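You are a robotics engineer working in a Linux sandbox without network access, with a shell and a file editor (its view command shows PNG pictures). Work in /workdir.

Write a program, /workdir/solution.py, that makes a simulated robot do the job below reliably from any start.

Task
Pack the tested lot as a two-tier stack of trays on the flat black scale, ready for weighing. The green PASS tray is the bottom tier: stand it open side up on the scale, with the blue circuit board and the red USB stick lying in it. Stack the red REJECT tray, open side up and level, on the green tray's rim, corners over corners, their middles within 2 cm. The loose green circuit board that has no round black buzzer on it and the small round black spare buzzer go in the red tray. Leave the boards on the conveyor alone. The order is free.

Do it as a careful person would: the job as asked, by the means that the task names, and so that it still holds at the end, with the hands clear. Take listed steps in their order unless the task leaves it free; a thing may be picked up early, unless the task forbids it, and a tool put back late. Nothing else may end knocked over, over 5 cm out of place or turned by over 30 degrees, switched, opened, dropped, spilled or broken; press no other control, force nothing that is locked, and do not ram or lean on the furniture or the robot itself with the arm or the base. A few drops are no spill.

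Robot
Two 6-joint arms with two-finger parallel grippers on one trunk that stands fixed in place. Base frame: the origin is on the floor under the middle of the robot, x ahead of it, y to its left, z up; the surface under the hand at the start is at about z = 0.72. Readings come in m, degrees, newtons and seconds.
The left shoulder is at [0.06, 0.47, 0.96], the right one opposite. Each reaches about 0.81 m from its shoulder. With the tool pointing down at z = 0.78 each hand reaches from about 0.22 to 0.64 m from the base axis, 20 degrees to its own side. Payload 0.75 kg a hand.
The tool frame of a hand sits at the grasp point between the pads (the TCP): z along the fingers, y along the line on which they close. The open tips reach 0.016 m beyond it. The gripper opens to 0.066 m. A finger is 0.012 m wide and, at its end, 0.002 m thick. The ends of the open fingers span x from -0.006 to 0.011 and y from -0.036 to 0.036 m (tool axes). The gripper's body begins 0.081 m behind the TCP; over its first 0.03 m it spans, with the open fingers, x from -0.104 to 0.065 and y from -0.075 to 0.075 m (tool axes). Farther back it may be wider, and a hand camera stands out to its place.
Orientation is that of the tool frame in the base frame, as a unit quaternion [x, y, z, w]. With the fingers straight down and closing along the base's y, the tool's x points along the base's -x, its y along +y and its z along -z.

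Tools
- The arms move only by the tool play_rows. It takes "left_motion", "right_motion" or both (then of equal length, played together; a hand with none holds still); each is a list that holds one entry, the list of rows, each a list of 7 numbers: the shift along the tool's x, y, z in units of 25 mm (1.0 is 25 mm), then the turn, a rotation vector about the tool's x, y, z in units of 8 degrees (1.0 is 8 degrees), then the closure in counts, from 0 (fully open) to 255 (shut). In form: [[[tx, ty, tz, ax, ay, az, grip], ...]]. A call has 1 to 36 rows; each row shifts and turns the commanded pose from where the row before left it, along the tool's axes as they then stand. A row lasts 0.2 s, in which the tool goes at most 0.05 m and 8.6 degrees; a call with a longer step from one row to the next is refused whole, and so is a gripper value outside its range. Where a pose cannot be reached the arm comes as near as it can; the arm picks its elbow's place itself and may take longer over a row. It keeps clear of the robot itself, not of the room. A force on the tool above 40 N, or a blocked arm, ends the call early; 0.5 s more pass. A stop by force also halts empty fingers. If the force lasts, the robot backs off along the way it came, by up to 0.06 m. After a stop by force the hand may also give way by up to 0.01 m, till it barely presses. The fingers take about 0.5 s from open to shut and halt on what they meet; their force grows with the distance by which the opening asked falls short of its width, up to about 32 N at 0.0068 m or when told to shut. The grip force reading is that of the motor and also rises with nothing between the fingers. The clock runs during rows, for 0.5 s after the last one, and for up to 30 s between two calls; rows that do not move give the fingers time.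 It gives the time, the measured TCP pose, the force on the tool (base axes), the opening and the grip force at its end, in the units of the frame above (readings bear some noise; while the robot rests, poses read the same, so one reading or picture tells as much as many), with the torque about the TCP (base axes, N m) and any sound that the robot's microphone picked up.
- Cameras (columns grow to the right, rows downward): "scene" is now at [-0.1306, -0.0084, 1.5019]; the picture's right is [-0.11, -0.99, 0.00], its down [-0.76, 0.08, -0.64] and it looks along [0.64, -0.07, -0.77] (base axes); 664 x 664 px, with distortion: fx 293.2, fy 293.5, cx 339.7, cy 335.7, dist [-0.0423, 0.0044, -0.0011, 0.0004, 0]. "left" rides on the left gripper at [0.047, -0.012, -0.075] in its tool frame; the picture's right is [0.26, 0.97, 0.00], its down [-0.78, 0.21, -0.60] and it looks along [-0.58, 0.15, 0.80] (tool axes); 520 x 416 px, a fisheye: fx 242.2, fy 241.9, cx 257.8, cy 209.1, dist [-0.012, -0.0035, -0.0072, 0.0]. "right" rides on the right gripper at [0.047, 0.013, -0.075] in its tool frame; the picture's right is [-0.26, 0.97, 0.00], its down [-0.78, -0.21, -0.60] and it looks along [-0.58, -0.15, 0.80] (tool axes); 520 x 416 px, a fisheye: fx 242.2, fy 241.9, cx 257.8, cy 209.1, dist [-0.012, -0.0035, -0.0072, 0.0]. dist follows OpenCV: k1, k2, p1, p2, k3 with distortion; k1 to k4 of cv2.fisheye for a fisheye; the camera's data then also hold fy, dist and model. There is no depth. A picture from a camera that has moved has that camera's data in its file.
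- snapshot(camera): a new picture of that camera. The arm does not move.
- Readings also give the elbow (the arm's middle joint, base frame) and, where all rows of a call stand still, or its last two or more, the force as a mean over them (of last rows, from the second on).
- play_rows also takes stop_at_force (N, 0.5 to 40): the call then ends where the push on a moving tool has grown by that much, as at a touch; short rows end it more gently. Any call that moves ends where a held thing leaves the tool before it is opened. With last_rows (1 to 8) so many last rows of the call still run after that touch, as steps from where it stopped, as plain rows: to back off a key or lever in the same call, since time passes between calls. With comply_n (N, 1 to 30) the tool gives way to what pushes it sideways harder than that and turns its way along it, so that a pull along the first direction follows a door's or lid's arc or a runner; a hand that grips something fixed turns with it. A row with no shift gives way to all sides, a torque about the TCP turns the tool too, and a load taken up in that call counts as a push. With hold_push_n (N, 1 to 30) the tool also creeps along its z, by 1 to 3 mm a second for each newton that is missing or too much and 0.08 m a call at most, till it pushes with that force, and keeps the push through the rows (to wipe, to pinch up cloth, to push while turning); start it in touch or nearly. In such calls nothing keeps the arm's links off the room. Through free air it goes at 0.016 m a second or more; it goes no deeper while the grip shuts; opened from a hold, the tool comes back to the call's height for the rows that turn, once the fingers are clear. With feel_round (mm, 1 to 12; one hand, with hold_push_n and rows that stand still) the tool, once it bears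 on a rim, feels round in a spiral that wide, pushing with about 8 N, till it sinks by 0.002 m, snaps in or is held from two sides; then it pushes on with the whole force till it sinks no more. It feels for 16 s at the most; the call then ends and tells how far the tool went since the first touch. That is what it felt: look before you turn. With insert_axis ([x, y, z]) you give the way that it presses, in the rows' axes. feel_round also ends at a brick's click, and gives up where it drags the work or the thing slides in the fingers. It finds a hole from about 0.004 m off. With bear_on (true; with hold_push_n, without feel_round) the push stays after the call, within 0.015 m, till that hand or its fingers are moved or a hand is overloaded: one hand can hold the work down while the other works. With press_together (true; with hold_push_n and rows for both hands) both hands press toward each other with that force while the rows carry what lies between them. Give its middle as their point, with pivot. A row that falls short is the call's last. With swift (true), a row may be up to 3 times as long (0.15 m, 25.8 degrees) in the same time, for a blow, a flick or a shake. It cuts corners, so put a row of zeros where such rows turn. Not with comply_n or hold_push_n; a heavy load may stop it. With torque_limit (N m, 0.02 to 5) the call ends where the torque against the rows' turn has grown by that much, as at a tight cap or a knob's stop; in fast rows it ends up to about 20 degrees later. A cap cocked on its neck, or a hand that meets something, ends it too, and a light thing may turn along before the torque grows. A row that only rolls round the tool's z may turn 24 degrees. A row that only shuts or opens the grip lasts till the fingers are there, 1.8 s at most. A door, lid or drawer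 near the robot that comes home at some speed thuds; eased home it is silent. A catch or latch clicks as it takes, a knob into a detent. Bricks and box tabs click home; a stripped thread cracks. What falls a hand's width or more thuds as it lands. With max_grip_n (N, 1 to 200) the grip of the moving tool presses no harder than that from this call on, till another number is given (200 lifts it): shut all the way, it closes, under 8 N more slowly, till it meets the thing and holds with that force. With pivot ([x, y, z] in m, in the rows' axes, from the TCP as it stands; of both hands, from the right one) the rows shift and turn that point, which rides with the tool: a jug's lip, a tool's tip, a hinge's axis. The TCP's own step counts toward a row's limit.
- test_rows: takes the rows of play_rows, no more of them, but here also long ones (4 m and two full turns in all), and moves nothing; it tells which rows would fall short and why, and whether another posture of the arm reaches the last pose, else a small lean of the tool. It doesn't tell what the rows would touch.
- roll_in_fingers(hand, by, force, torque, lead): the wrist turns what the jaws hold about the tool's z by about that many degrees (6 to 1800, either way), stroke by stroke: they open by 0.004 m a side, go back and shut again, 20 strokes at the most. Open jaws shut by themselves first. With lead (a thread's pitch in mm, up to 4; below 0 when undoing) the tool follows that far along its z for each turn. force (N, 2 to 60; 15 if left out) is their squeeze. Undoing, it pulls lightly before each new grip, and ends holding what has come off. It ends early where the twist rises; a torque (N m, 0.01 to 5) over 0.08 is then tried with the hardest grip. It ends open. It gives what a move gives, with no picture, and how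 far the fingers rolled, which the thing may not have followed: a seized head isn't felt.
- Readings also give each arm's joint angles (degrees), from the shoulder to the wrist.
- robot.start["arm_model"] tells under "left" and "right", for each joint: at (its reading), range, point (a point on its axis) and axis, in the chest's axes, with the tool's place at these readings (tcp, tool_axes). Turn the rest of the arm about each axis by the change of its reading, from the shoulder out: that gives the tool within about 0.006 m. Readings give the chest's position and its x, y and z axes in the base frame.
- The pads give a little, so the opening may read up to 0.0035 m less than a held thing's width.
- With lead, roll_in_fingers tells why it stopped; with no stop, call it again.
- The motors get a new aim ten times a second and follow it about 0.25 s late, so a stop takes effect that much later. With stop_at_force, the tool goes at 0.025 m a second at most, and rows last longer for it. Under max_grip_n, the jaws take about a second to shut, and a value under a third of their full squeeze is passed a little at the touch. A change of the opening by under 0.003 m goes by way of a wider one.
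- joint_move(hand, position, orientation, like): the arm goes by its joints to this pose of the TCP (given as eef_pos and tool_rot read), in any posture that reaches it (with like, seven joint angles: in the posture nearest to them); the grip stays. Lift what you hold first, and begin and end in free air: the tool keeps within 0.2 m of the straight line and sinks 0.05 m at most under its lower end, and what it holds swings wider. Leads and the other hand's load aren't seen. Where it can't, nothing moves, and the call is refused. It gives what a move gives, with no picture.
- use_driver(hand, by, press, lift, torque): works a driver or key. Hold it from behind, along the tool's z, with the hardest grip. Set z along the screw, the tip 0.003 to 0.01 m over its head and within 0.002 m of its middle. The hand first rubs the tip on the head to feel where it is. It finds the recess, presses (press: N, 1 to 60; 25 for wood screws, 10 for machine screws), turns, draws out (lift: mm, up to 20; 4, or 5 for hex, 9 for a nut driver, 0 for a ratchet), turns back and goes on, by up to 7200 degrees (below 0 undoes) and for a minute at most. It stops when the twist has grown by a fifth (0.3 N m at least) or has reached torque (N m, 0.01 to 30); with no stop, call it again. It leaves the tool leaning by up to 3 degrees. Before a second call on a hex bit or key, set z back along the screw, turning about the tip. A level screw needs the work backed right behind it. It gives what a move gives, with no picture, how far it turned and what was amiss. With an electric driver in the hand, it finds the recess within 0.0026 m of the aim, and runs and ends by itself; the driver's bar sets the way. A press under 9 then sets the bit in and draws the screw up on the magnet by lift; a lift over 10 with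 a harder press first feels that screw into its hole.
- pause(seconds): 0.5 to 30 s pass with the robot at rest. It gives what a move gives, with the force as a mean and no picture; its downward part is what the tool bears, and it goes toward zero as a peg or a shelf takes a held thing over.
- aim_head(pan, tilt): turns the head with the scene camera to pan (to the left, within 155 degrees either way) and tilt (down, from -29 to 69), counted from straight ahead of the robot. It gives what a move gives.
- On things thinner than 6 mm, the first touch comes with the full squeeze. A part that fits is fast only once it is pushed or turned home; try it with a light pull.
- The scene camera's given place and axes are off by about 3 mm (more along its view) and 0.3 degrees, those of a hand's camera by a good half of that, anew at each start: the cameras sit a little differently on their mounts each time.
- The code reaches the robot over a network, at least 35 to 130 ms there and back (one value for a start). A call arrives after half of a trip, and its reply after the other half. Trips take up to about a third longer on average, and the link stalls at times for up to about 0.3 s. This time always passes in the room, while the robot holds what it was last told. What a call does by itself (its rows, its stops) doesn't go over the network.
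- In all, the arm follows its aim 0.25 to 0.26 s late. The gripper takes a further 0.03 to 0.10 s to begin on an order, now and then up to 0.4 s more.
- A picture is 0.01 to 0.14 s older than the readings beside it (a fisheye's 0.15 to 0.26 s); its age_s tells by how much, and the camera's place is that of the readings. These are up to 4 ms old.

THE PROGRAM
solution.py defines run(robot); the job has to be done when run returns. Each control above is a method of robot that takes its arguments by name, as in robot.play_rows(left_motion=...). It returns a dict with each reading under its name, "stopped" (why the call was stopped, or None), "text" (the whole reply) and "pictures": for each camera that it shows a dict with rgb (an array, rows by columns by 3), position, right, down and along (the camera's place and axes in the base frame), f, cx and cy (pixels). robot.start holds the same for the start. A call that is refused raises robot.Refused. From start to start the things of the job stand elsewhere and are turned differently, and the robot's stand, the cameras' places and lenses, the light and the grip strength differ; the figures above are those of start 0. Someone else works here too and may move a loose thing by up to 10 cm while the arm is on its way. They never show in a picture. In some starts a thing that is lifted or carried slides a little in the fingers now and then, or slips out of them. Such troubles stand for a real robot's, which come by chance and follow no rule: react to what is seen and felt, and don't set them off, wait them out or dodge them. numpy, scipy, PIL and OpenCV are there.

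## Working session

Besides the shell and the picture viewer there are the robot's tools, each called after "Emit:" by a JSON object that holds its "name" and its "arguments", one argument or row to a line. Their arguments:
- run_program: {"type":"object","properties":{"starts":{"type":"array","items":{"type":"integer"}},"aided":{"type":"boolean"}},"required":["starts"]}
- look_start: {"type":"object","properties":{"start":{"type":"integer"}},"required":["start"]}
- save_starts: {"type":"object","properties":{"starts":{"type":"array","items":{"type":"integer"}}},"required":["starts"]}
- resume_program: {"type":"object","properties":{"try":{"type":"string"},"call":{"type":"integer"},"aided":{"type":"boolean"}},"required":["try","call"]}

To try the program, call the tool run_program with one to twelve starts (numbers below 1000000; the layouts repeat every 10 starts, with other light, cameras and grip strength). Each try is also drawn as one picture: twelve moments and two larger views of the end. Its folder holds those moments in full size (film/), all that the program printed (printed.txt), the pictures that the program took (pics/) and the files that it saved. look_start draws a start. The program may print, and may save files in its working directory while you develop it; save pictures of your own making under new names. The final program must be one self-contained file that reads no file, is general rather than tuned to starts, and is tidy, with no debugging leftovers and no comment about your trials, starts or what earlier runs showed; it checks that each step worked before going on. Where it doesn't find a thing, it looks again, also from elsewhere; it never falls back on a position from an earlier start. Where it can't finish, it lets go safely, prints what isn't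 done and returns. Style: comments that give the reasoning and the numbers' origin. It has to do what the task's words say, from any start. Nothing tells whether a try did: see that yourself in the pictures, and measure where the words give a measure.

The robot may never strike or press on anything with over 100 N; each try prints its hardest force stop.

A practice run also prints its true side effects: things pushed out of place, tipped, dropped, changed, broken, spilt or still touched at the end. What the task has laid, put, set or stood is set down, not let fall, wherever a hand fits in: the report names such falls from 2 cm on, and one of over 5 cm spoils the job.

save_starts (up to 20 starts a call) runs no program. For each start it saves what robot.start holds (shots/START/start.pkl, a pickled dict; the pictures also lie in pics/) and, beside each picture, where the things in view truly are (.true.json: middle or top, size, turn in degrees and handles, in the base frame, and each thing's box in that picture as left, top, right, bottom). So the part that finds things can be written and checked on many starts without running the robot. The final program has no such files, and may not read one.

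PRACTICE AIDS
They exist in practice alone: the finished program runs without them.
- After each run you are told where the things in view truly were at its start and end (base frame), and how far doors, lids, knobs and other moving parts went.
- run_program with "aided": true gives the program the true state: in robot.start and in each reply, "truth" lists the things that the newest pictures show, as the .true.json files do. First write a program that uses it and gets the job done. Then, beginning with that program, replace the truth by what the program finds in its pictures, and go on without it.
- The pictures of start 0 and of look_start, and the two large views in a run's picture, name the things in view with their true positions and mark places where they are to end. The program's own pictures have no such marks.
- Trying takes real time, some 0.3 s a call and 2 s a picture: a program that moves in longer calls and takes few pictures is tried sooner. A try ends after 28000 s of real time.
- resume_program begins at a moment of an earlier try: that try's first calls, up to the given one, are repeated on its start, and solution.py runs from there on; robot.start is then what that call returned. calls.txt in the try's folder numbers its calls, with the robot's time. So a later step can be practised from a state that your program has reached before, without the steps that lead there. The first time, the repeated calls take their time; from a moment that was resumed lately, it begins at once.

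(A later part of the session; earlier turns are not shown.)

```bash
cd /workdir && cat src/p4_arm.py; cat src/p1_geometry.py
```

```text
# ---------------------------------------------------------------- arms

JOINTS = [0, 1, 3, 4, 5, 6]  # of the seven readings, the third belongs to no joint


class Chain:
    """An arm's kinematics, from robot.start["arm_model"]. Its joints are, in this order: waist,
    shoulder, elbow, forearm roll, wrist bend and wrist roll."""

    def __init__(self, model, chest):
        self.zero = np.array(model["at"])[JOINTS] * DEG
        # 5 degrees inside the ranges, and away from the straight elbow and the straight wrist,
        # near which the robot cannot follow its rows.
        self.low, self.high = np.array(model["range"])[JOINTS].T * DEG + [[5 * DEG], [-5 * DEG]]
        self.high[2], self.low[4] = 161 * DEG, 10 * DEG
        self.points = apply(chest, np.array(model["point"])[JOINTS])
        axes = np.array(model["axis"])[JOINTS] @ chest[:3, :3].T
        self.axes = axes / np.linalg.norm(axes, axis=1, keepdims=True)
        self.tool = chest @ pose(model["tcp"], orthonormal(np.transpose(model["tool_axes"])))
        self.shoulder = self.points[1]
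        self.wrist = apply(inv(self.tool), self.points[4])

    def forward(self, q):
        """Tool pose, Jacobian and a point on each joint's axis."""
        R, p, axes, points = np.eye(3), np.zeros(3), np.empty((6, 3)), np.empty((6, 3))
        for i, angle in enumerate(q - self.zero):
            axes[i], points[i] = R @ self.axes[i], R @ self.points[i] + p
            R = R @ turn(*self.axes[i] * angle)
            p = points[i] - R @ self.points[i]
        T = pose(p, R) @ self.tool
        return T, np.vstack([np.cross(axes, T[:3, 3] - points).T, axes.T]), points

    def solve(self, goal, q):
        """Newton's method from q, in steps short enough to keep its posture. Also tells whether it got there."""
        for _ in range(30):
            T, J, _ = self.forward(q)
            e = minus(goal, T)
            if np.abs(e).max() < 2e-5:
                return q, True
            step = np.linalg.solve(J.T @ J + 1e-6 * np.eye(6), J.T @ e)
            q = q + step * min(1, 0.4 / np.abs(step).max())
        return q, False

    def arm_vector(self, T):
        """From the shoulder to the wrist, with the tool at T."""
        return apply(T, self.wrist) - self.shoulder

    def angles(self, T, near=None):
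        """Joint angles for a pose (elbow up, wrist bent down), or None where it is out of reach."""
        v = self.arm_vector(T)
        if np.linalg.norm(v) > 0.603:  # upper arm and forearm make 0.606 m
            return None
        q = near
        if near is None:
            q = np.r_[np.arctan2(v[1], v[0]) * self.axes[0, 2], np.array([20, 95, 0, 65, 0]) * DEG]
            seed, J, _ = self.forward(q)
            q[5] = minus(T, seed)[3:] @ J[3:, 5]
        q, solved = self.solve(T, q)
        if near is None:
            q[5] = wrap(q[5])
        return q if solved and (q > self.low).all() and (q < self.high).all() else None

    def follow(self, path, q):
        """Joint angles along a path, going on from q; None if a part of it is out of reach."""
        angles = []
        for T in path:
            q = self.angles(T, q)
            if q is None:
                return None
            angles.append(q)
        return angles

    def strain(self, T, q):
        """How near a pose lies to the ends of the arm's reach; 1 is worth avoiding. The length
        weighs most: beyond 0.59 m the joints' friction alone can read as the 40 N that end a call."""
        over = [(np.linalg.norm(self.arm_vector(T)) - 0.570) / 0.008, (q[2] - 145 * DEG) / (6 * DEG),
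                (30 * DEG - q[4]) / (8 * DEG), (abs(q[5]) - 140 * DEG) / (10 * DEG)]
        return np.sum(np.maximum(over, 0) ** 2)


def eased(length):
    """Fractions of a way that is length steps long. They start and end gently, and as the middle
    ones are 1.3 times the mean, there are that many more of them."""
    n = int(np.ceil(1.3 * length + 1e-9))
    s = np.arange(1, n + 1) / n
    return s - 0.3 * np.sin(2 * np.pi * s) / (2 * np.pi)


def line(A, B, step, long_way=False):
    """Poses from A to B. The turn about the vertical is kept apart from the rest, so that what
    is held level stays level. A turn counts as the way that a point 0.22 m off, like the wrist, goes."""
    D = B[:3, :3] @ A[:3, :3].T
    yaw = np.arctan2(D[1, 0] - D[0, 1], D[0, 0] + D[1, 1])
    rest = Rotation.from_matrix(turn(z=-yaw) @ D).as_rotvec()
    if long_way:
        yaw -= np.copysign(2 * np.pi, yaw)
    shift = B[:3, 3] - A[:3, 3]
    length = max(np.linalg.norm(shift), np.hypot(yaw, np.linalg.norm(rest)) * 0.22) / step
    return [pose(A[:3, 3] + shift * k, turn(z=yaw * k) @ turn(*rest * k) @ A[:3, :3]) for k in eased(length)]


def hand_balls(gap):
    """Balls (x, y, z, radius in the tool frame) that fill the fingers, the body (given), the
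    camera (given) and, last, the two that fill the wrist."""
    half = gap / 2 / MM
    finger = [(x, half + r, z, r) for z, r, xs in [(14, 2, (-4, 6)), (5, 3, (-5, 7)), (-5, 4.5, (-6, 8)),
                                                   (-16, 6.5, (-7, 8)), (-30, 10, (-8, 9)), (-50, 15, (-12, 12))]
              for x in xs]
    body = [(x, y, -96, 15) for x in (-89, -55, -20, 15, 50) for y in (-60, -20, 20, 60)]
    rest = [(47, 0, -80, 22), (0, 0, -150, 45), (0, 0, -200, 45)]
    return np.array(finger + [(x, -y, z, r) for x, y, z, r in finger] + body + rest) * MM


class Arm:
    """One arm with its gripper and camera. It has three poses: the one last commanded, the one
    read from the motors, which lags behind that, and the hand's true one. Goals are true poses."""

    def __init__(self, robot, side):
        start = robot.start
        self.robot, self.side = robot, side
        chest = pose(start["chest position"], np.transpose(start["chest axes"]))
        self.chain = Chain(start["arm_model"][side], chest)
        self.note(start)
        self.mount = inv(self.read) @ View(start["pictures"][side]).place
        self.lens, self.gain = start["pictures"][side], white_balance(start["pictures"][side])
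        self.command, self.grip = None, 0
        # The way each joint last went, and what its lag is beyond the model, for either way.
        self.way, self.trim = np.ones(6), np.zeros((2, 6))
        # The true pose against the one that is read.
        self.shift, self.twist = np.zeros(3), np.eye(3)

    def note(self, reply):
        """Take over the readings. The angles are solved for the pose, which is read more finely."""
        side = self.side
        self.read = pose(reply[side + "_eef_pos"], Rotation.from_quat(reply[side + "_tool_rot"]).as_matrix())
        self.joints = [float(angle) for angle in reply[side + "_joint angles"]]
        self.q = self.chain.solve(self.read, np.array(self.joints)[JOINTS] * DEG)[0]
        self.gap = reply[side + "_finger_gap"]

    @property
    def hand(self):
        """Where the hand truly is, as far as its camera has told."""
        return pose(self.read[:3, 3] + self.shift, self.twist @ self.read[:3, :3])

    def as_read(self, T):
        """What the motors read when the hand is truly at T."""
        return pose(T[:3, 3] - self.shift, self.twist.T @ T[:3, :3])

    def correct(self, seen, known):
        """Take the hand to be where it must be for a thing seen at one pose to stand at the other."""
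        hand = known @ inv(seen) @ self.hand
        self.shift, self.twist = hand[:3, 3] - self.read[:3, 3], hand[:3, :3] @ self.read[:3, :3].T

    def angles(self, T):
        return self.chain.angles(self.as_read(T))

    def within_reach(self, T):
        """T, drawn in towards the shoulder till the arm is no longer than 0.585 m (see Chain.strain)."""
        v = self.chain.arm_vector(self.as_read(T))
        share = np.sqrt(max(0.585 ** 2 - v[2] ** 2, 0)) / np.linalg.norm(v[:2])
        return pose(v * (1, 1, 0) * min(share - 1, 0)) @ T

    def balls(self, T, q, gap):
        """The hand and, last, four balls for the forearm, in the base frame."""
        local = hand_balls(gap)
        elbow, wrist = self.chain.forward(q)[2][[2, 4]]
        forearm = [np.r_[wrist + (elbow - wrist) * k, 35 * MM] for k in (0.2, 0.4, 0.6, 0.8)]
        return np.vstack([np.column_stack([apply(T, local[:, :3]), local[:, 3]]), forearm])

    def view(self):
        """A new picture. The camera's place in it is a fresher reading than the last move's."""
        picture = self.robot.snapshot(camera=self.side)["pictures"][self.side]
        view = View(picture, self.gain)
        self.read = view.place @ inv(self.mount)
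        self.q = self.chain.solve(self.read, self.q)[0]
        view.place = self.hand @ self.mount
        view.blockers = [(self.hand, solid) for solid in finger_solids(self.gap, 3 * MM)]
        return view

    def lag(self, q, way):
        """How far the joints come to rest from their command: the arm's weight draws them down
        and friction holds them back. At the shoulder both grow with the reach (degrees, measured)."""
        reach = np.linalg.norm(self.chain.arm_vector(self.chain.forward(q)[0])[:2])
        weight = np.array([0, 4.0 * reach - 0.46, 0.28, 0, 0.1, 0])
        friction = np.array([0.15, 1.85 * reach + 0.35, 0.28, 0.2, 0.1, 0.15])
        return (weight - way * friction) * DEG + ((1 + way) * self.trim[0] + (1 - way) * self.trim[1]) / 2

    def resync(self):
        """Rows go on from the commanded pose, which is not known at first or after a stop.
        joint_move sets it outright; 20 mm up is more than the arm sags, so the hand does not sink."""
        goal = raised(self.read, 20 * MM)
        try:
            self.note(self.robot.joint_move(hand=self.side, position=goal[:3, 3].tolist(), like=self.joints,
                                            orientation=Rotation.from_matrix(goal[:3, :3]).as_quat().tolist()))
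        except self.robot.Refused:
            goal = self.chain.forward(self.q - self.lag(self.q, self.way))[0]
        self.command = goal

    def play(self, commands, still=0):
        """Command these poses, then stand for some rows. A row counts in 25 mm and 8 degrees, and
        may be 50 mm and 8.6 degrees long; a call takes 36 of them (given)."""
        if self.command is None:
            self.resync()
        rows = []
        for T in commands:
            local = inv(self.command) @ T
            rv = Rotation.from_matrix(local[:3, :3]).as_rotvec()
            n = int(np.ceil(max(np.linalg.norm(local[:3, 3]) / 0.048, np.linalg.norm(rv) / (8.3 * DEG), 1e-6)))
            for i in range(n):
                rows.append([*turn(*rv * -i / n) @ local[:3, 3] / n / 0.025, *rv / n / (8 * DEG), self.grip])
            self.command = T
        rows += [[0] * 6 + [self.grip]] * still
        for i in range(0, len(rows), 36):
            try:
                reply = self.robot.play_rows(**{self.side + "_motion": [np.array(rows[i:i + 36], float).tolist()]})
            except self.robot.Refused as refusal:
                self.command = None
                raise Trouble("a move was refused: %s" % refusal)
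            self.note(reply)
            if reply["stopped"]:
                self.command = None
                raise Trouble("a move was %s" % reply["stopped"])

    def run(self, angles, free=True):
        """Go through these joint angles, each commanded ahead by its lag, and come to rest."""
        commands, before = [], self.q
        for q in angles:
            self.way = np.where(np.abs(q - before) > 0.02 * DEG, np.sign(q - before), self.way)
            if not free:
                # Near a touch the shoulder counts as going down: a change of its way moves the command by 2 cm.
                self.way[1] = 1
            commands.append(self.chain.forward(q - self.lag(q, self.way))[0])
            before = q
        self.play(commands, still=2)
        if free:
            # In free air what is left over is lag, and trims the next command; that of the other
            # way a little too, as a load adds to both. More than any lag means that the arm is caught.
            if np.abs(self.q - angles[-1]).max() > 4 * DEG:
                self.command = None
                raise Trouble("the %s arm did not get where it was sent" % self.side)
            self.trim += np.outer([1, 1], self.q - angles[-1]) * np.where([self.way > 0, self.way < 0], 1, 0.3)
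            self.trim = np.clip(self.trim, -1.2 * DEG, 1.2 * DEG)

    def trace(self, path, free=True):
        angles = self.chain.follow([self.as_read(T) for T in path], self.q)
        if angles is None:
            raise Trouble("the %s arm cannot reach far enough" % self.side)
        self.run(angles, free)

    def move(self, goal, step=20 * MM, free=True):
        """Go straight to goal. A step takes 0.2 s (given), so 20 mm is 0.1 m a second."""
        self.trace(line(self.hand, goal, step), free)

    def swing(self, goal):
        """Go to goal by the joints, which cannot leave the arm's reach on the way. The steps are
        two thirds of what a row allows, since the way bends."""
        q = self.angles(goal)
        if q is None:
            raise Trouble("the %s arm cannot reach far enough" % self.side)
        length = max(np.linalg.norm(goal[:3, 3] - self.hand[:3, 3]) / (33 * MM), np.abs(q - self.q).max() / (6 * DEG))
        self.run([self.q + (q - self.q) * k for k in eased(length)])

    def touch_down(self, goal, start, step=2.5 * MM, wobbly=False):
        """Lower the hand to start over goal, and on in steps till it is held up. Tells how far
        over goal that was.

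        The force reading is mostly friction, so the touch is told by the height: two steps bring
        the hand down by less than one. At about 1 N a millimetre the soft arm then presses with a
        few newtons, and a command in the middle of the shoulder's friction takes those off.
        Something wobbly would give way instead of holding the hand up, so there it stops at goal."""
        self.move(raised(goal, start), 12 * MM)
        height, over = min(start, self.hand[2, 3] - goal[2, 3]), []
        while height > -20 * MM:
            height -= step
            self.move(raised(goal, height), free=False)
            over.append(self.hand[2, 3] - goal[2, 3])
            if (len(over) > 2 and over[-3] - over[-1] < 0.8 * step) or (wobbly and over[-1] < 1 * MM):
                self.play([self.chain.forward(self.q - self.lag(self.q, np.array([0, -0.15, 0, 0, 0, 0])))[0]], still=1)
                return over[-1]
        raise Trouble("the %s hand met nothing where it should" % self.side)

    def set_gap(self, gap):
        """Open or shut the fingers; 0 is the full grip."""
        self.grip = int(np.clip(255 * (1 - gap / FULL_GAP), 0, 255))
        self.play([], still=2)
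"""Packs the tested lot as a two-tier stack of trays on the scale.

The order is: buzzer into the red tray, green tray onto the scale, USB stick and blue board into
it, red tray onto its rim, green board into the red tray. The green board comes last because the
arm that reaches it need not reach the red tray while that stands on the bench.

The scene camera tells where things stand, and all places are counted in its frame. The hands lie
millimetres and degrees from where their motors say, so before each grip the hand's camera looks
into a tray: a large, level outline at a known place, which gives the hand's true pose. Heights
are found by touch. The trays have 3 mm walls and no lip, so the free hand's camera watches the
rims while the red tray is set down.

The bench is surveyed anew after every step, and whatever is not in its place is done again. That
also covers a thing that someone has moved or that has slipped out of the fingers.

Numbers marked "given" are from the robot's description or the task. The sizes of the things and
fixtures, their colours and the joints' lag are measured on this equipment. Lengths are in metres
and angles in radians; poses are 4 x 4 matrices.
"""

import collections
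import contextlib
import copy
import itertools

import cv2
import numpy as np
from scipy import fft
from scipy.spatial import ConvexHull
from scipy.spatial.transform import Rotation

MM = 0.001
DEG = np.pi / 180


class Trouble(Exception):
    """A step did not work. The job frees the hands, looks at the bench again and goes on."""


# ---------------------------------------------------------------- geometry

def pose(p=(0, 0, 0), R=None):
    T = np.eye(4)
    T[:3, 3] = p
    if R is not None:
        T[:3, :3] = R
    return T


def turn(x=0.0, y=0.0, z=0.0):
    """Rotation matrix of a rotation vector."""
    return cv2.Rodrigues(np.array([x, y, z], float))[0]


def flat(x, y, z, yaw=0.0):
    """A level pose."""
    return pose((x, y, z), turn(z=yaw))


def raised(T, dz):
    return pose((0, 0, dz)) @ T


def inv(T):
    return pose(-T[:3, :3].T @ T[:3, 3], T[:3, :3].T)


def apply(T, points):
    return np.asarray(points, float) @ T[:3, :3].T + T[:3, 3]


def minus(A, B):
    """Shift and turn (six numbers, base axes) that take pose B to pose A."""
    return np.r_[A[:3, 3] - B[:3, 3], Rotation.from_matrix(A[:3, :3] @ B[:3, :3].T).as_rotvec()]


def plus(T, d):
    """The inverse of minus: T, shifted and turned by d."""
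    return pose(T[:3, 3] + d[:3], turn(*d[3:]) @ T[:3, :3])


def yaw_of(T):
    return np.arctan2(T[1, 0], T[0, 0])


def tilt_of(T):
    return np.arccos(np.clip(T[2, 2], -1, 1))


def levelled(T, z=None):
    """T without its tilt, and at the height z if that is given."""
    return flat(T[0, 3], T[1, 3], T[2, 3] if z is None else z, yaw_of(T))


def wrap(angle, period=2 * np.pi):
    return (angle + period / 2) % period - period / 2


def apart(A, B):
    """The distance between two poses, seen from above."""
    return np.linalg.norm(A[:2, 3] - B[:2, 3])


def between(some, others):
    """The least gap between two sets of balls (x, y, z, radius)."""
    return (np.linalg.norm(some[:, None, :3] - others[:, :3], axis=-1) - some[:, None, 3] - others[:, 3]).min()


def orthonormal(M):
    """The rotation nearest to M; axes are reported with few digits."""
    u, _, vt = np.linalg.svd(np.asarray(M, float))
    return u @ vt


def box(low, high):
    """The eight corners of a box, from low to high."""
    return np.array(list(itertools.product(*zip(low, high))), float)


class Solid:
    """A convex body, to ask what it hides from a camera."""

    def __init__(self, corners, margin=0.0):
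        self.corners = corners
        planes = np.unique(ConvexHull(corners).equations.round(6), axis=0)
        self.normals, self.offsets = planes[:, :3], planes[:, 3] - margin

    def hides(self, eye, points):
        """A line of sight is cut if it is behind all faces at once before it gets to its point."""
        start = self.normals @ eye + self.offsets
        rate = self.normals @ (points - eye).T
        t = -start[:, None] / np.where(np.abs(rate) < 1e-9, 1e-9, rate)
        enter = np.where(rate < 0, t, 0).max(0)
        leave = np.where(rate >= 0, t, 1).min(0)
        return enter < np.minimum(leave, 1)
```

```bash
cd /workdir && cat src/p3_vision.py; cat src/p2_things.py
```

```text
# ---------------------------------------------------------------- pictures

# Tints (see View.map) from which on a colour may be, and surely is, what the pixel shows. The
# upper one is about half of what the palest thing of that colour has; grey has 0, give or take
# its grain. Dark is counted from the surroundings, since the light is uneven.
SURELY = {"red": (12, 40), "green": (6, 22), "blue": (8, 30), "dark": (-15, 65)}
COARSE_TURNS = np.arange(0, 180, 15) * DEG
FINE_TURNS = np.array([0, -5, 5, -10, 10, -15, 15]) * DEG
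# How far a fit may stray from its guess in x, y, z and about these axes. The scene camera is right
# to 0.3 degrees (given), so there a thing stays level at its height; a hand's camera is off by
# 2 to 6 degrees (given), and a dropped thing may lean any way.
SCENE_SIGMA = np.array([10 * MM, 10 * MM, 0.1 * MM, 0.1 * DEG, 0.1 * DEG, 5 * DEG])
HAND_SIGMA = np.array([10 * MM, 10 * MM, 6 * MM, 3 * DEG, 3 * DEG, 5 * DEG])
LOOSE_SIGMA = np.array([10 * MM, 10 * MM, 12 * MM, 10 * DEG, 10 * DEG, 8 * DEG])


def finger_solids(gap, margin):
    """The fingers in the tool frame, each a wedge on a block; corners in mm, as their camera shows them."""
    wedge = [(-7, 0, 18), (8, 0, 18), (-7, 3, 18), (8, 3, 18), (21, 5, -39), (21, 23, -39),
             (-28, 7, -58), (-28, 28, -58)]
    block = box((-22, 6, -85), (27, 30, -40))
    return [Solid((np.array(part) * MM + (0, gap / 2, 0)) * (1, side, 1), margin)
            for part in (wedge, block) for side in (-1, 1)]


def white_balance(picture):
    """Gains that make the grey of the bench read 160, so that tints mean the same in every camera and light."""
    pixels = picture["rgb"].reshape(-1, 3).astype(float)
    level = pixels.mean(1)
    grey = (level > 70) & (level < 235) & (np.ptp(pixels, axis=1) < 0.2 * level)
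    return 160 / np.median(pixels[grey], axis=0) if grey.sum() > 1000 else np.ones(3)


class View:
    """One picture with its lens, its place and what stands in its way (pairs of a pose and a Solid)."""

    def __init__(self, picture, gain=None, place=None):
        self.lens = picture
        axes = np.column_stack([picture[k] for k in ("right", "down", "along")])
        self.place = pose(picture["position"], orthonormal(axes)) if place is None else place
        self.blockers = []
        self.rgb = picture["rgb"].astype(np.float32)
        if gain is not None:
            self.rgb *= np.float32(gain)
        self.maps = {}

    def within(self, T):
        """The same view, with places counted in the frame T."""
        view, back = copy.copy(self), inv(T)
        view.place, view.blockers = back @ self.place, [(back @ place, solid) for place, solid in self.blockers]
        return view

    def project(self, points):
        """Pixels of points, by OpenCV's two lens models. Their polynomials fold back far outside
        the picture, so the angle from the axis is capped just beyond the picture's corners."""
        x, y, z = np.moveaxis(apply(inv(self.place), points), -1, 0)
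        lens, k = self.lens, self.lens["dist"]
        r = np.hypot(x, y) + 1e-12
        angle = np.arctan2(r, z)
        if lens["model"] == "fisheye":
            a2 = np.minimum(angle, 1.3) ** 2
            s = angle * (1 + a2 * (k[0] + a2 * (k[1] + a2 * (k[2] + a2 * k[3])))) / r
            u, v = x * s, y * s
        else:
            s = np.tan(np.minimum(angle, 1.1)) / r
            a, b = x * s, y * s
            r2 = a * a + b * b
            s = 1 + r2 * (k[0] + r2 * (k[1] + r2 * k[4]))
            u = a * s + 2 * k[2] * a * b + k[3] * (r2 + 2 * a * a)
            v = b * s + k[2] * (r2 + 2 * b * b) + 2 * k[3] * a * b
        return np.stack([lens["f"] * u + lens["cx"], lens["fy"] * v + lens["cy"]], -1)

    def shows(self, points):
        """Which points lie in the picture, outside a fisheye's dark corners, and are not hidden."""
        uv = self.project(points)
        h, w = self.rgb.shape[:2]
        ok = (uv > 3).all(-1) & (uv < (w - 4, h - 4)).all(-1)
        if self.lens["model"] == "fisheye":
            ok &= np.linalg.norm(uv - (self.lens["cx"], self.lens["cy"]), axis=-1) < 0.48 * w
        for place, solid in self.blockers:
            back = inv(place)
            ok[ok] = ~solid.hides(apply(back, self.place[:3, 3]), apply(back, points[ok]))
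        return ok

    def map(self, colour):
        """The tint of each pixel: by how much a colour outweighs the others. Dark is taken as a
        logarithm, so that it steps alike in light and in shade, and any colour counts against it."""
        if colour not in self.maps:
            r, g, b = np.moveaxis(self.rgb, -1, 0)
            if colour == "red":
                tint = r - np.maximum(g, b)
            elif colour == "green":
                tint = np.minimum(g - r, 1.3 * (g - b))
            elif colour == "blue":
                tint = b - (r + g) / 2
            else:
                tint = -50 * np.log(self.rgb.max(-1) + 0.7 * np.ptp(self.rgb, axis=-1) + 10)
            self.maps[colour] = tint
        return self.maps[colour]

    def likeness(self, colour, points, seen):
        """How surely, from 0 to 1, a grid of points shows a colour."""
        (low, high), uv = SURELY[colour], self.project(points)
        tint, weight = self.sample(self.map(colour), uv), 1
        if colour == "dark" and seen.any():
            # The lighter third of what is in view is the ground; the red tray's shaded floor is not black.
            tint -= np.percentile(tint[seen], 35)
            weight = np.clip((60 - self.sample(self.map("red"), uv)) / 35, 0, 1)
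        return np.clip((tint - low) / (high - low), 0, 1) * weight

    @staticmethod
    def sample(image, uv):
        uv = uv.astype(np.float32)
        return cv2.remap(image, uv[..., 0], uv[..., 1], cv2.INTER_LINEAR, borderMode=cv2.BORDER_REPLICATE)


def search(view, thing, middle, span, base, cell, yaws):
    """The three likeliest places (score, pose) of a thing that stands level at the height base.

    The picture is laid flat on the thing's plane, where its size is known, and matched with its
    stencil: a place scores by the colour inside, less the colour in the ring and its unevenness."""
    z, eye = base + thing.outline_z.mean(), view.place[:3, 3]
    yaws = yaws[:1] if isinstance(thing, Buzzer) else yaws
    # The ring has to lie beyond the blur, which is about two pixels.
    ring = max(thing.ring, 2.2 * np.linalg.norm(np.r_[middle, z] - eye) / view.lens["f"])
    stencils = [thing.stencil(yaw, eye - np.r_[middle, base], cell, ring) for yaw in yaws]
    n = len(stencils[0][0]) // 2
    xs, ys = (m + cell * np.arange(-k - n, k + n + 1) for m, k in zip(middle, np.ceil(span / cell)))
    grid = np.stack(np.meshgrid(xs, ys, [z], indexing="ij"), -1)[:, :, 0]
    valid = np.float32(view.shows(grid))
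    image = view.likeness(thing.colour, grid, valid > 0) * valid
    shape = [fft.next_fast_len(k, True) for k in valid.shape]
    spectra = fft.rfft2(np.stack([valid, image, image ** 2]), shape)

    def means(mask, layers):
        product = spectra[:layers] * fft.rfft2(mask / mask.sum(), shape).conj()
        return fft.irfft2(product, shape)[:, :len(xs) - 2 * n, :len(ys) - 2 * n]

    scores = []
    for inside, outside in stencils:
        (shown, colour), (free, around, square) = means(inside, 2), means(outside, 3)
        around, square = around / np.maximum(free, 0.05), square / np.maximum(free, 0.05)
        spread = np.sqrt(np.maximum(square - around ** 2, 0))
        # Up to 40 % of the inside may be hidden, as by the fingers, at no loss.
        contrast = colour / np.maximum(shown, 0.6) - around - thing.fussy * spread
        scores.append(contrast * np.minimum(free / thing.bare, 1))
    best, centres, places = np.max(scores, axis=0), grid[n:-n, n:-n, :2], []
    for _ in range(3):
        at = np.unravel_index(best.argmax(), best.shape)
        places.append((best[at], flat(*centres[at], base, yaws[np.argmax([s[at] for s in scores])])))
        best[np.linalg.norm(centres - centres[at], axis=-1) < thing.size[0]] = -1
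    return places


def search_near(view, thing, T, span, yaws=FINE_TURNS):
    """The likeliest place (score, pose) within span of T, in the plane of T."""
    score, step = search(view.within(T), thing, np.zeros(2), np.full(2, span), 0, thing.cell, yaws)[0]
    return score, T @ step


def find_edges(view, thing, T, reach):
    """Search across the visible outline, up to reach pixels, for where the thing's colour ends.
    Gives the outline's points, the ways across it, the pixels found and their weights."""
    eye = apply(inv(T), view.place[:3, 3])
    points, normals = thing.outline(eye)
    seen = view.shows(apply(T, points))
    for part in thing.parts:
        seen &= ~part.hides(eye, points)
    points, normals = points[seen], normals[seen]
    if len(points) < 4:
        return None
    tangents = np.cross((0, 0, 1), normals)
    uv, ahead, out = (view.project(apply(T, points + d * MM)) for d in (0, tangents, normals))
    along = (ahead - uv) / np.linalg.norm(ahead - uv, axis=1, keepdims=True)
    across = along[:, ::-1] * (1, -1)
    across *= np.sign(((out - uv) * across).sum(1, keepdims=True))

    # Profiles in half pixels, averaged over four pixels along the edge against the grain.
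    steps = np.arange(-reach - 3, reach + 3.1, 0.5)
    lines = uv[:, None] + across[:, None] * steps[:, None]
    profile = np.mean([view.sample(view.map(thing.colour), lines + along[:, None] * s)
                       for s in (-1.5, -0.5, 0.5, 1.5)], axis=0)
    # The slope of a Gaussian one pixel wide, scaled to tell the height of a step.
    taps = np.arange(-6, 7)
    kernel = -taps * np.exp(-taps ** 2 / 8.0)
    fall = cv2.filter2D(profile, -1, np.float32(kernel / kernel[:6].sum())[None])[:, 5:-5]
    steps = steps[5:-5]

    # The steepest fall wins, a near one before a far one; a parabola places it between the samples.
    peak = (fall[:, 1:-1] >= fall[:, :-2]) & (fall[:, 1:-1] >= fall[:, 2:])
    best = 1 + np.argmax(peak * fall[:, 1:-1] * (1 - 0.5 * (steps[1:-1] / reach) ** 2), axis=1)
    rows = np.arange(len(points))
    a, b, c = fall[rows, best - 1], fall[rows, best], fall[rows, best + 1]
    offset = steps[best] + 0.25 * np.clip((a - c) / np.minimum(a - 2 * b + c, -1e-6), -1, 1)
    # A fall of 4 is no more than grain; from 12 on it counts in full.
    weight = np.clip((b - 4) / 8, 0, 1) * peak[rows, best - 1]
    return points, across, uv + across * offset[:, None], weight


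class Fit:
    """A pose with its standard deviations, and how many of the outline's visible points lie on edges."""

    def __init__(self, T=None, good=(), spread=None):
        self.pose, self.spread, self.score = T, spread, 0.0
        self.shown, self.count = len(good), int(np.sum(good))
        self.share = self.count / max(self.shown, 1)


def fit_outline(view, thing, guess, sigma):
    """The pose near guess at which the thing's outline lies on the edges of its colour.

    Gauss-Newton with robust weights. The search for edges narrows from the thing's slack to 2.5
    pixels, the width of a blurred edge; a point within half of that lies on its edge."""
    T, prior = guess, np.diag(1 / np.square(sigma))
    pixels = thing.slack * view.lens["f"] / np.linalg.norm(guess[:3, 3] - view.place[:3, 3])
    for reach in np.geomspace(max(pixels, 2.5), 2.5, 5):
        edges = find_edges(view, thing, T, reach)
        if edges is None:
            return Fit()
        points, across, found, weight = edges

        def misfit(U):
            return ((view.project(apply(U, points)) - found) * across).sum(1)

        for scale in np.geomspace(reach / 2, max(reach / 6, 0.5), 4):
            r = misfit(T)
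            J = np.column_stack([(misfit(plus(T, d)) - r) / 1e-5 for d in np.eye(6) * 1e-5])
            w = weight / (1 + (r / scale) ** 2) ** 2 / (2 * scale) ** 2
            H = J.T @ (J * w[:, None]) + prior
            T = plus(T, -np.linalg.solve(H, J.T @ (w * r) + prior @ minus(T, guess)))
    return Fit(T, (np.abs(misfit(T)) < 1.2) & (weight > 0.3), np.sqrt(np.diag(np.linalg.inv(H))))


def propped(view, thing, T):
    """Poses that look much like the level pose T, of a thing that leans with one side on another.
    The tilts are those of a tray or board that rests on the scale's edge or on a rim."""
    sight = view.place[:3, 3] - T[:3, 3]
    for tilt, axis in itertools.product(np.array([12, -12, 28, -28]) * DEG, np.eye(3)[:2]):
        U = T @ pose(R=turn(*axis * tilt))
        yield pose(sight / sight[2] * (T[2, 3] - apply(U, thing.corners)[:, 2].min())) @ U


def find(view, thing, middle, span, base, sigma):
    """Fits of the thing within span of middle, the likeliest first.

    Its last pose and the peaks of a coarse search are each refined; a peak also crosswise, since a
    partly hidden thing matches either way. A fit at the last pose counts half as much again."""
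    known = [] if thing.pose is None else [thing.pose if thing.aslant else levelled(thing.pose, base)]
    peaks = search(view, thing, np.array(middle), np.array(span), base, 2 * thing.cell, COARSE_TURNS)
    guesses = known + [T @ flat(0, 0, 0, yaw) for score, T in peaks if score > 0.03 for yaw in (0, np.pi / 2)]
    if thing.aslant:
        sigma, guesses = LOOSE_SIGMA, guesses[:3] + [U for T in guesses[1:3] for U in propped(view, thing, T)]
    fits = []
    for guess in guesses:
        score, near = search_near(view, thing, guess, 10 * thing.cell)
        fit = max((fit_outline(view, thing, T, sigma) for T in (near, guess)), key=lambda fit: fit.count * fit.share)
        if thing.aslant and fit.share > thing.least:
            score = search_near(view, thing, fit.pose, 0, [0])[0]
        fit.score = score * thing.trust(fit.share)
        if fit.score > thing.faint and fit.share > thing.least:
            fits.append(fit)
    return sorted(fits, key=lambda fit: -fit.score * (1 + 0.5 * any(apart(fit.pose, K) < 25 * MM for K in known)))


# ---------------------------------------------------------------- things

TABLE = 0.72        # the bench's top (given)
WALL = 3 * MM       # a tray's walls and floor
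FULL_GAP = 66 * MM  # the open gripper (given)
# With the fingers straight down an arm ends short of the scale. Each step of lean gains 24 mm,
# as the wrist lies 0.2 m behind the fingers.
LEANS = np.array([0, 7, -7, 14, -14, 21, -21, 28, -28, 35, -35, 42]) * DEG


def down(yaw=0.0, lean=0.0, roll=0.0):
    """Tool axes with the fingers down. The tool's x (the camera's side) points to yaw; a positive
    lean tips the hand over to that side, a positive roll to the right of it."""
    return turn(z=yaw) @ turn(x=roll) @ turn(y=lean) @ np.diag([1.0, -1.0, -1.0])


def pinch(point, yaw, lean, roll=0.0):
    """The hand's pose when the lowest corner of its finger tips is level with point. The tips lie
    16 mm beyond the TCP (given); their corners lie 7 mm either side of x = 1 mm."""
    tips = pose(np.add(point, (0, 0, 7 * MM * abs(np.sin(lean)))), down(yaw, lean, roll))
    return tips @ pose((-1 * MM, 0, -16 * MM))


class Thing:
    """A thing of the job. Its frame: middle of the underside, x along its length, z up.

    A shape is its length, width and height in mm, and the two heights at which its near and far
    edges show. Its seat is its pose on its holder (the scale or a tray), or in the base frame if
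    it has none; so what is packed goes along with its tray. A thing is astray from when it has
    left the fingers unplanned till it has been set down properly.

    What can be carried also has grips (hand poses in its frame), openings (gaps to come down with,
    the preferred one first) and a thickness (the gaps that can be read while it is held).
    """

    corner = 2 * MM  # the rounded part of a corner, left out of the outline
    pitch = 2 * MM   # between the points of the outline
    cell = 1.5 * MM  # grid of the search, a small part of the thing's width
    ring = 4 * MM    # width of the ring round it, in which its colour should not show
    band = np.inf    # how far in from the outline its colour should show
    slack = 3 * MM   # how far an edge may lie from where the search put it; less than to the next edge
    fussy = 0.5      # how much an uneven ring counts against a place
    bare = 0.4       # the share of the ring that has to be in view for a full score
    faint = 0.15     # the least score that counts as seen; a clear view scores 0.5 to 1
    least = 0.45     # the least share of the visible outline that has to lie on edges
    parts = ()       # raised parts of another colour

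    def __init__(self, name, colour, *shapes):
        self.name, self.colour, self.shapes = name, colour, shapes
        self.holder, self.seat, self.astray = None, None, False
        self.take_shape(shapes[0])

    def take_shape(self, shape):
        self.shape = shape
        self.size, self.outline_z = np.array(shape[:3]) * MM, np.array(shape[3:]) * MM
        self.corners = box(self.size * [-.5, -.5, 0], self.size * [.5, .5, 1])
        self.rim = self.edge()

    @property
    def pose(self):
        """Where it is in the base frame; None if that is not known."""
        if self.holder is None:
            return self.seat
        return None if self.holder.pose is None else self.holder.pose @ self.seat

    @property
    def aslant(self):
        """Whether it may lean on others; the small things are too short to bridge anything."""
        return self.astray and self.size[0] > 60 * MM

    def put(self, T, holder=None):
        self.holder, self.seat = holder, T if holder is None else inv(holder.pose) @ T

    def lose(self, T=None):
        """Note that it lies somewhere near its last pose, or near T, perhaps on a slant."""
        self.put(self.pose if T is None else T)
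        self.astray = True

    def turned_like(self, T, like):
        """An outline does not tell the ends apart: T or T turned end for end, whichever is nearer to like."""
        return T if like is None or T[:3, 0] @ like[:3, 0] >= 0 else T @ flat(0, 0, 0, np.pi)

    def trust(self, share):
        """What a patch of its colour is worth when this share of the outline lies on edges."""
        return share ** 1.5

    def blocks(self):
        """Boxes (low and high corner) that a hand must keep out of."""
        return [(self.corners[0], self.corners[-1])]

    def covers(self, point, margin=0.0):
        return (np.abs(apply(inv(self.pose), point)[:2]) < self.size[:2] / 2 + margin).all()

    def edge(self):
        """Points round its underside, with their outward normals."""
        half = self.size[:2] / 2
        points, normals = [], []
        for axis, sign in itertools.product((0, 1), (-1, 1)):
            n, t = np.eye(3)[axis] * sign, np.eye(3)[1 - axis]
            span = half[1 - axis] - self.corner
            for s in np.linspace(-span, span, int(2 * span / self.pitch) + 2):
                points.append(n * half[axis] + t * s)
                normals.append(n)
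        return np.array(points), np.array(normals)

    def outline(self, eye):
        """Points on the silhouette seen from eye: the foot of the sides that face it, the top of the others."""
        points, normals = self.rim[0].copy(), self.rim[1]
        points[:, 2] = np.where(((eye - points) * normals).sum(1) > 0, *self.outline_z)
        return points, normals

    def stencil(self, yaw, eye, cell, ring):
        """Masks of the silhouette and of a ring round it, as seen on the plane at half its height.
        The blurred strip along the outline belongs to neither."""
        n = int((np.linalg.norm(self.size) * 0.7 + 2 * ring) / cell)

        def drawn(points):
            rays = points @ turn(z=yaw).T - eye
            on_plane = eye[:2] + rays[:, :2] * (self.outline_z.mean() - eye[2]) / rays[:, 2:]
            hull = cv2.convexHull(np.int32(np.round((on_plane[:, ::-1] / cell + n) * 16)))
            return cv2.fillConvexPoly(np.zeros((2 * n + 1, 2 * n + 1), np.uint8), hull, 1, shift=4)

        inside = drawn(np.vstack([self.rim[0] + (0, 0, z) for z in self.outline_z]))
        distance = cv2.distanceTransform(1 - inside, cv2.DIST_L2, 5) * cell
        around = (distance > ring / 2) & (distance < ring * 1.5)
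        depth = (cv2.distanceTransform(inside, cv2.DIST_L2, 5) - 0.5) * cell
        inside &= (depth > ring / 6) & (depth < self.band)
        for part in self.parts:
            inside &= 1 - drawn(part.corners)
        return np.float32(inside), np.float32(around)


class Scale(Thing):
    """Only its border counts, since a tray may cover the rest. Shadows and fixtures are dark
    too, so its outline weighs more than its colour."""

    corner, pitch = 22 * MM, 6 * MM
    cell, ring = 4 * MM, 8 * MM
    slack, band = 12 * MM, 17 * MM
    faint = 0.08

    def trust(self, share):
        return share ** 3


class Tray(Thing):
    """Too wide for the gripper, so it is pinched by a wall."""

    corner, pitch = 7 * MM, 5 * MM
    cell, ring = 3 * MM, 8 * MM
    slack, band = 15 * MM, 20 * MM
    # The opening leaves 15 mm either side of the wall. The pads give, so a wall reads about 2 mm.
    openings, thickness = (34 * MM,), (0.5 * MM, 6 * MM)

    def blocks(self):
        low, high = self.corners[0], self.corners[-1]
        return [wall for axis in np.eye(3, dtype=bool)[:2] for wall in
                ((low, np.where(axis, low + WALL, high)), (np.where(axis, high - WALL, low), high))]

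    def grips(self):
        """At the middle of a wall, where the weight does not twist it in the pads, with 22 mm of
        wall between them and the tips 10 mm over the floor."""
        for side in range(4):
            out = side * np.pi / 2
            middle = turn(z=out)[:, 0] * (self.size[side % 2] - WALL) / 2 + (0, 0, 13 * MM)
            for camera, lean in itertools.product((-1, 1), LEANS):
                yield pinch(middle, out + camera * np.pi / 2, lean)


class Board(Thing):
    """Its top is 5 mm high and carries two connector rows, 6 mm wide, 25 mm either side of its
    middle. Its whole width leaves the open fingers only 2 mm a side, so it is pinched by a row,
    unless it lies on its face."""

    corner, pitch = 2 * MM, 3 * MM
    cell, ring = 2 * MM, 4 * MM
    slack, faint = 4 * MM, 0.08
    parts = [Solid(box((-38 * MM, s * 22 * MM, 5 * MM), (38 * MM, s * 28 * MM, 12 * MM))) for s in (-1, 1)]
    overturned = False

    @property
    def openings(self):
        return (FULL_GAP,) if self.overturned else (24 * MM,)

    @property
    def thickness(self):
        return (50 * MM, 63 * MM) if self.overturned else (2.5 * MM, 10 * MM)

    def grips(self):
        """Within 10 mm of a row's middle, as other parts stand near its ends; a hand that leans for
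        reach takes its own side of that. The 3 degrees of roll let the inner finger land on the
        board first, so that the outer one closes over the board's edge and not against it."""
        for row, yaw, lean in itertools.product((-1, 1), (0, np.pi), LEANS):
            along = np.cos(yaw) * np.clip(lean / (15 * DEG), -1, 1) * 10 * MM
            if self.overturned:
                yield pinch((0, row * 1 * MM, 0), yaw, lean)
            else:
                yield pinch((along, row * 25 * MM, 5 * MM), yaw, lean, row * np.cos(yaw) * 3 * DEG)

    def note_side(self, view):
        """On the underside the board's own colour shows where the black connectors would."""
        rows = apply(self.pose, np.array([(x, y, 11) for x in np.linspace(-34, 34, 30) for y in (-25, 25)]) * MM)
        seen = view.shows(rows)
        tint = view.sample(view.map(self.colour), view.project(rows)[None])[0]
        self.overturned = seen.sum() > 10 and np.median(tint[seen]) > 15


class Stick(Thing):
    """Its frame is that of its red body, which is gripped across its width."""

    openings, thickness = (36 * MM, 28 * MM), (6 * MM, 21 * MM)

    def blocks(self):
        """The bare plug stands out by up to 14 mm, at either end for all the outline tells."""
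        return [(self.corners[0] - (14 * MM, 0, 0), self.corners[-1] + (14 * MM, 0, 0))]

    def grips(self):
        """A rolled hand gets in beside a wall; it is raised by what its lower finger sinks."""
        for yaw, lean, roll in itertools.product((0, np.pi), LEANS, (0, 12 * DEG, -12 * DEG)):
            yield pinch((0, 0, 14 * MM * abs(roll)), yaw, lean, roll)


class Buzzer(Thing):
    """A dark dot of a few pixels, like any screw or hole; what sets it apart is the bare bench all round."""

    cell, ring = 1 * MM, 4 * MM
    fussy, bare, faint, least = 2.0, 0.8, 0.12, 0.52
    openings, thickness = (30 * MM, 22 * MM), (7 * MM, 15 * MM)

    def grips(self):
        for yaw, lean in itertools.product(np.arange(0, 360, 30) * DEG, LEANS):
            yield pinch((0, 0, 0), yaw, lean)

    def trust(self, share):
        return 0.5 + 0.5 * share

    def turned_like(self, T, like):
        return T if like is None else pose(T[:3, 3], like[:3, :3])

    def edge(self):
        angles = np.arange(0, 360, 15) * DEG
        normals = np.column_stack([np.cos(angles), np.sin(angles), 0 * angles])
        return normals * self.size[0] / 2, normals
```

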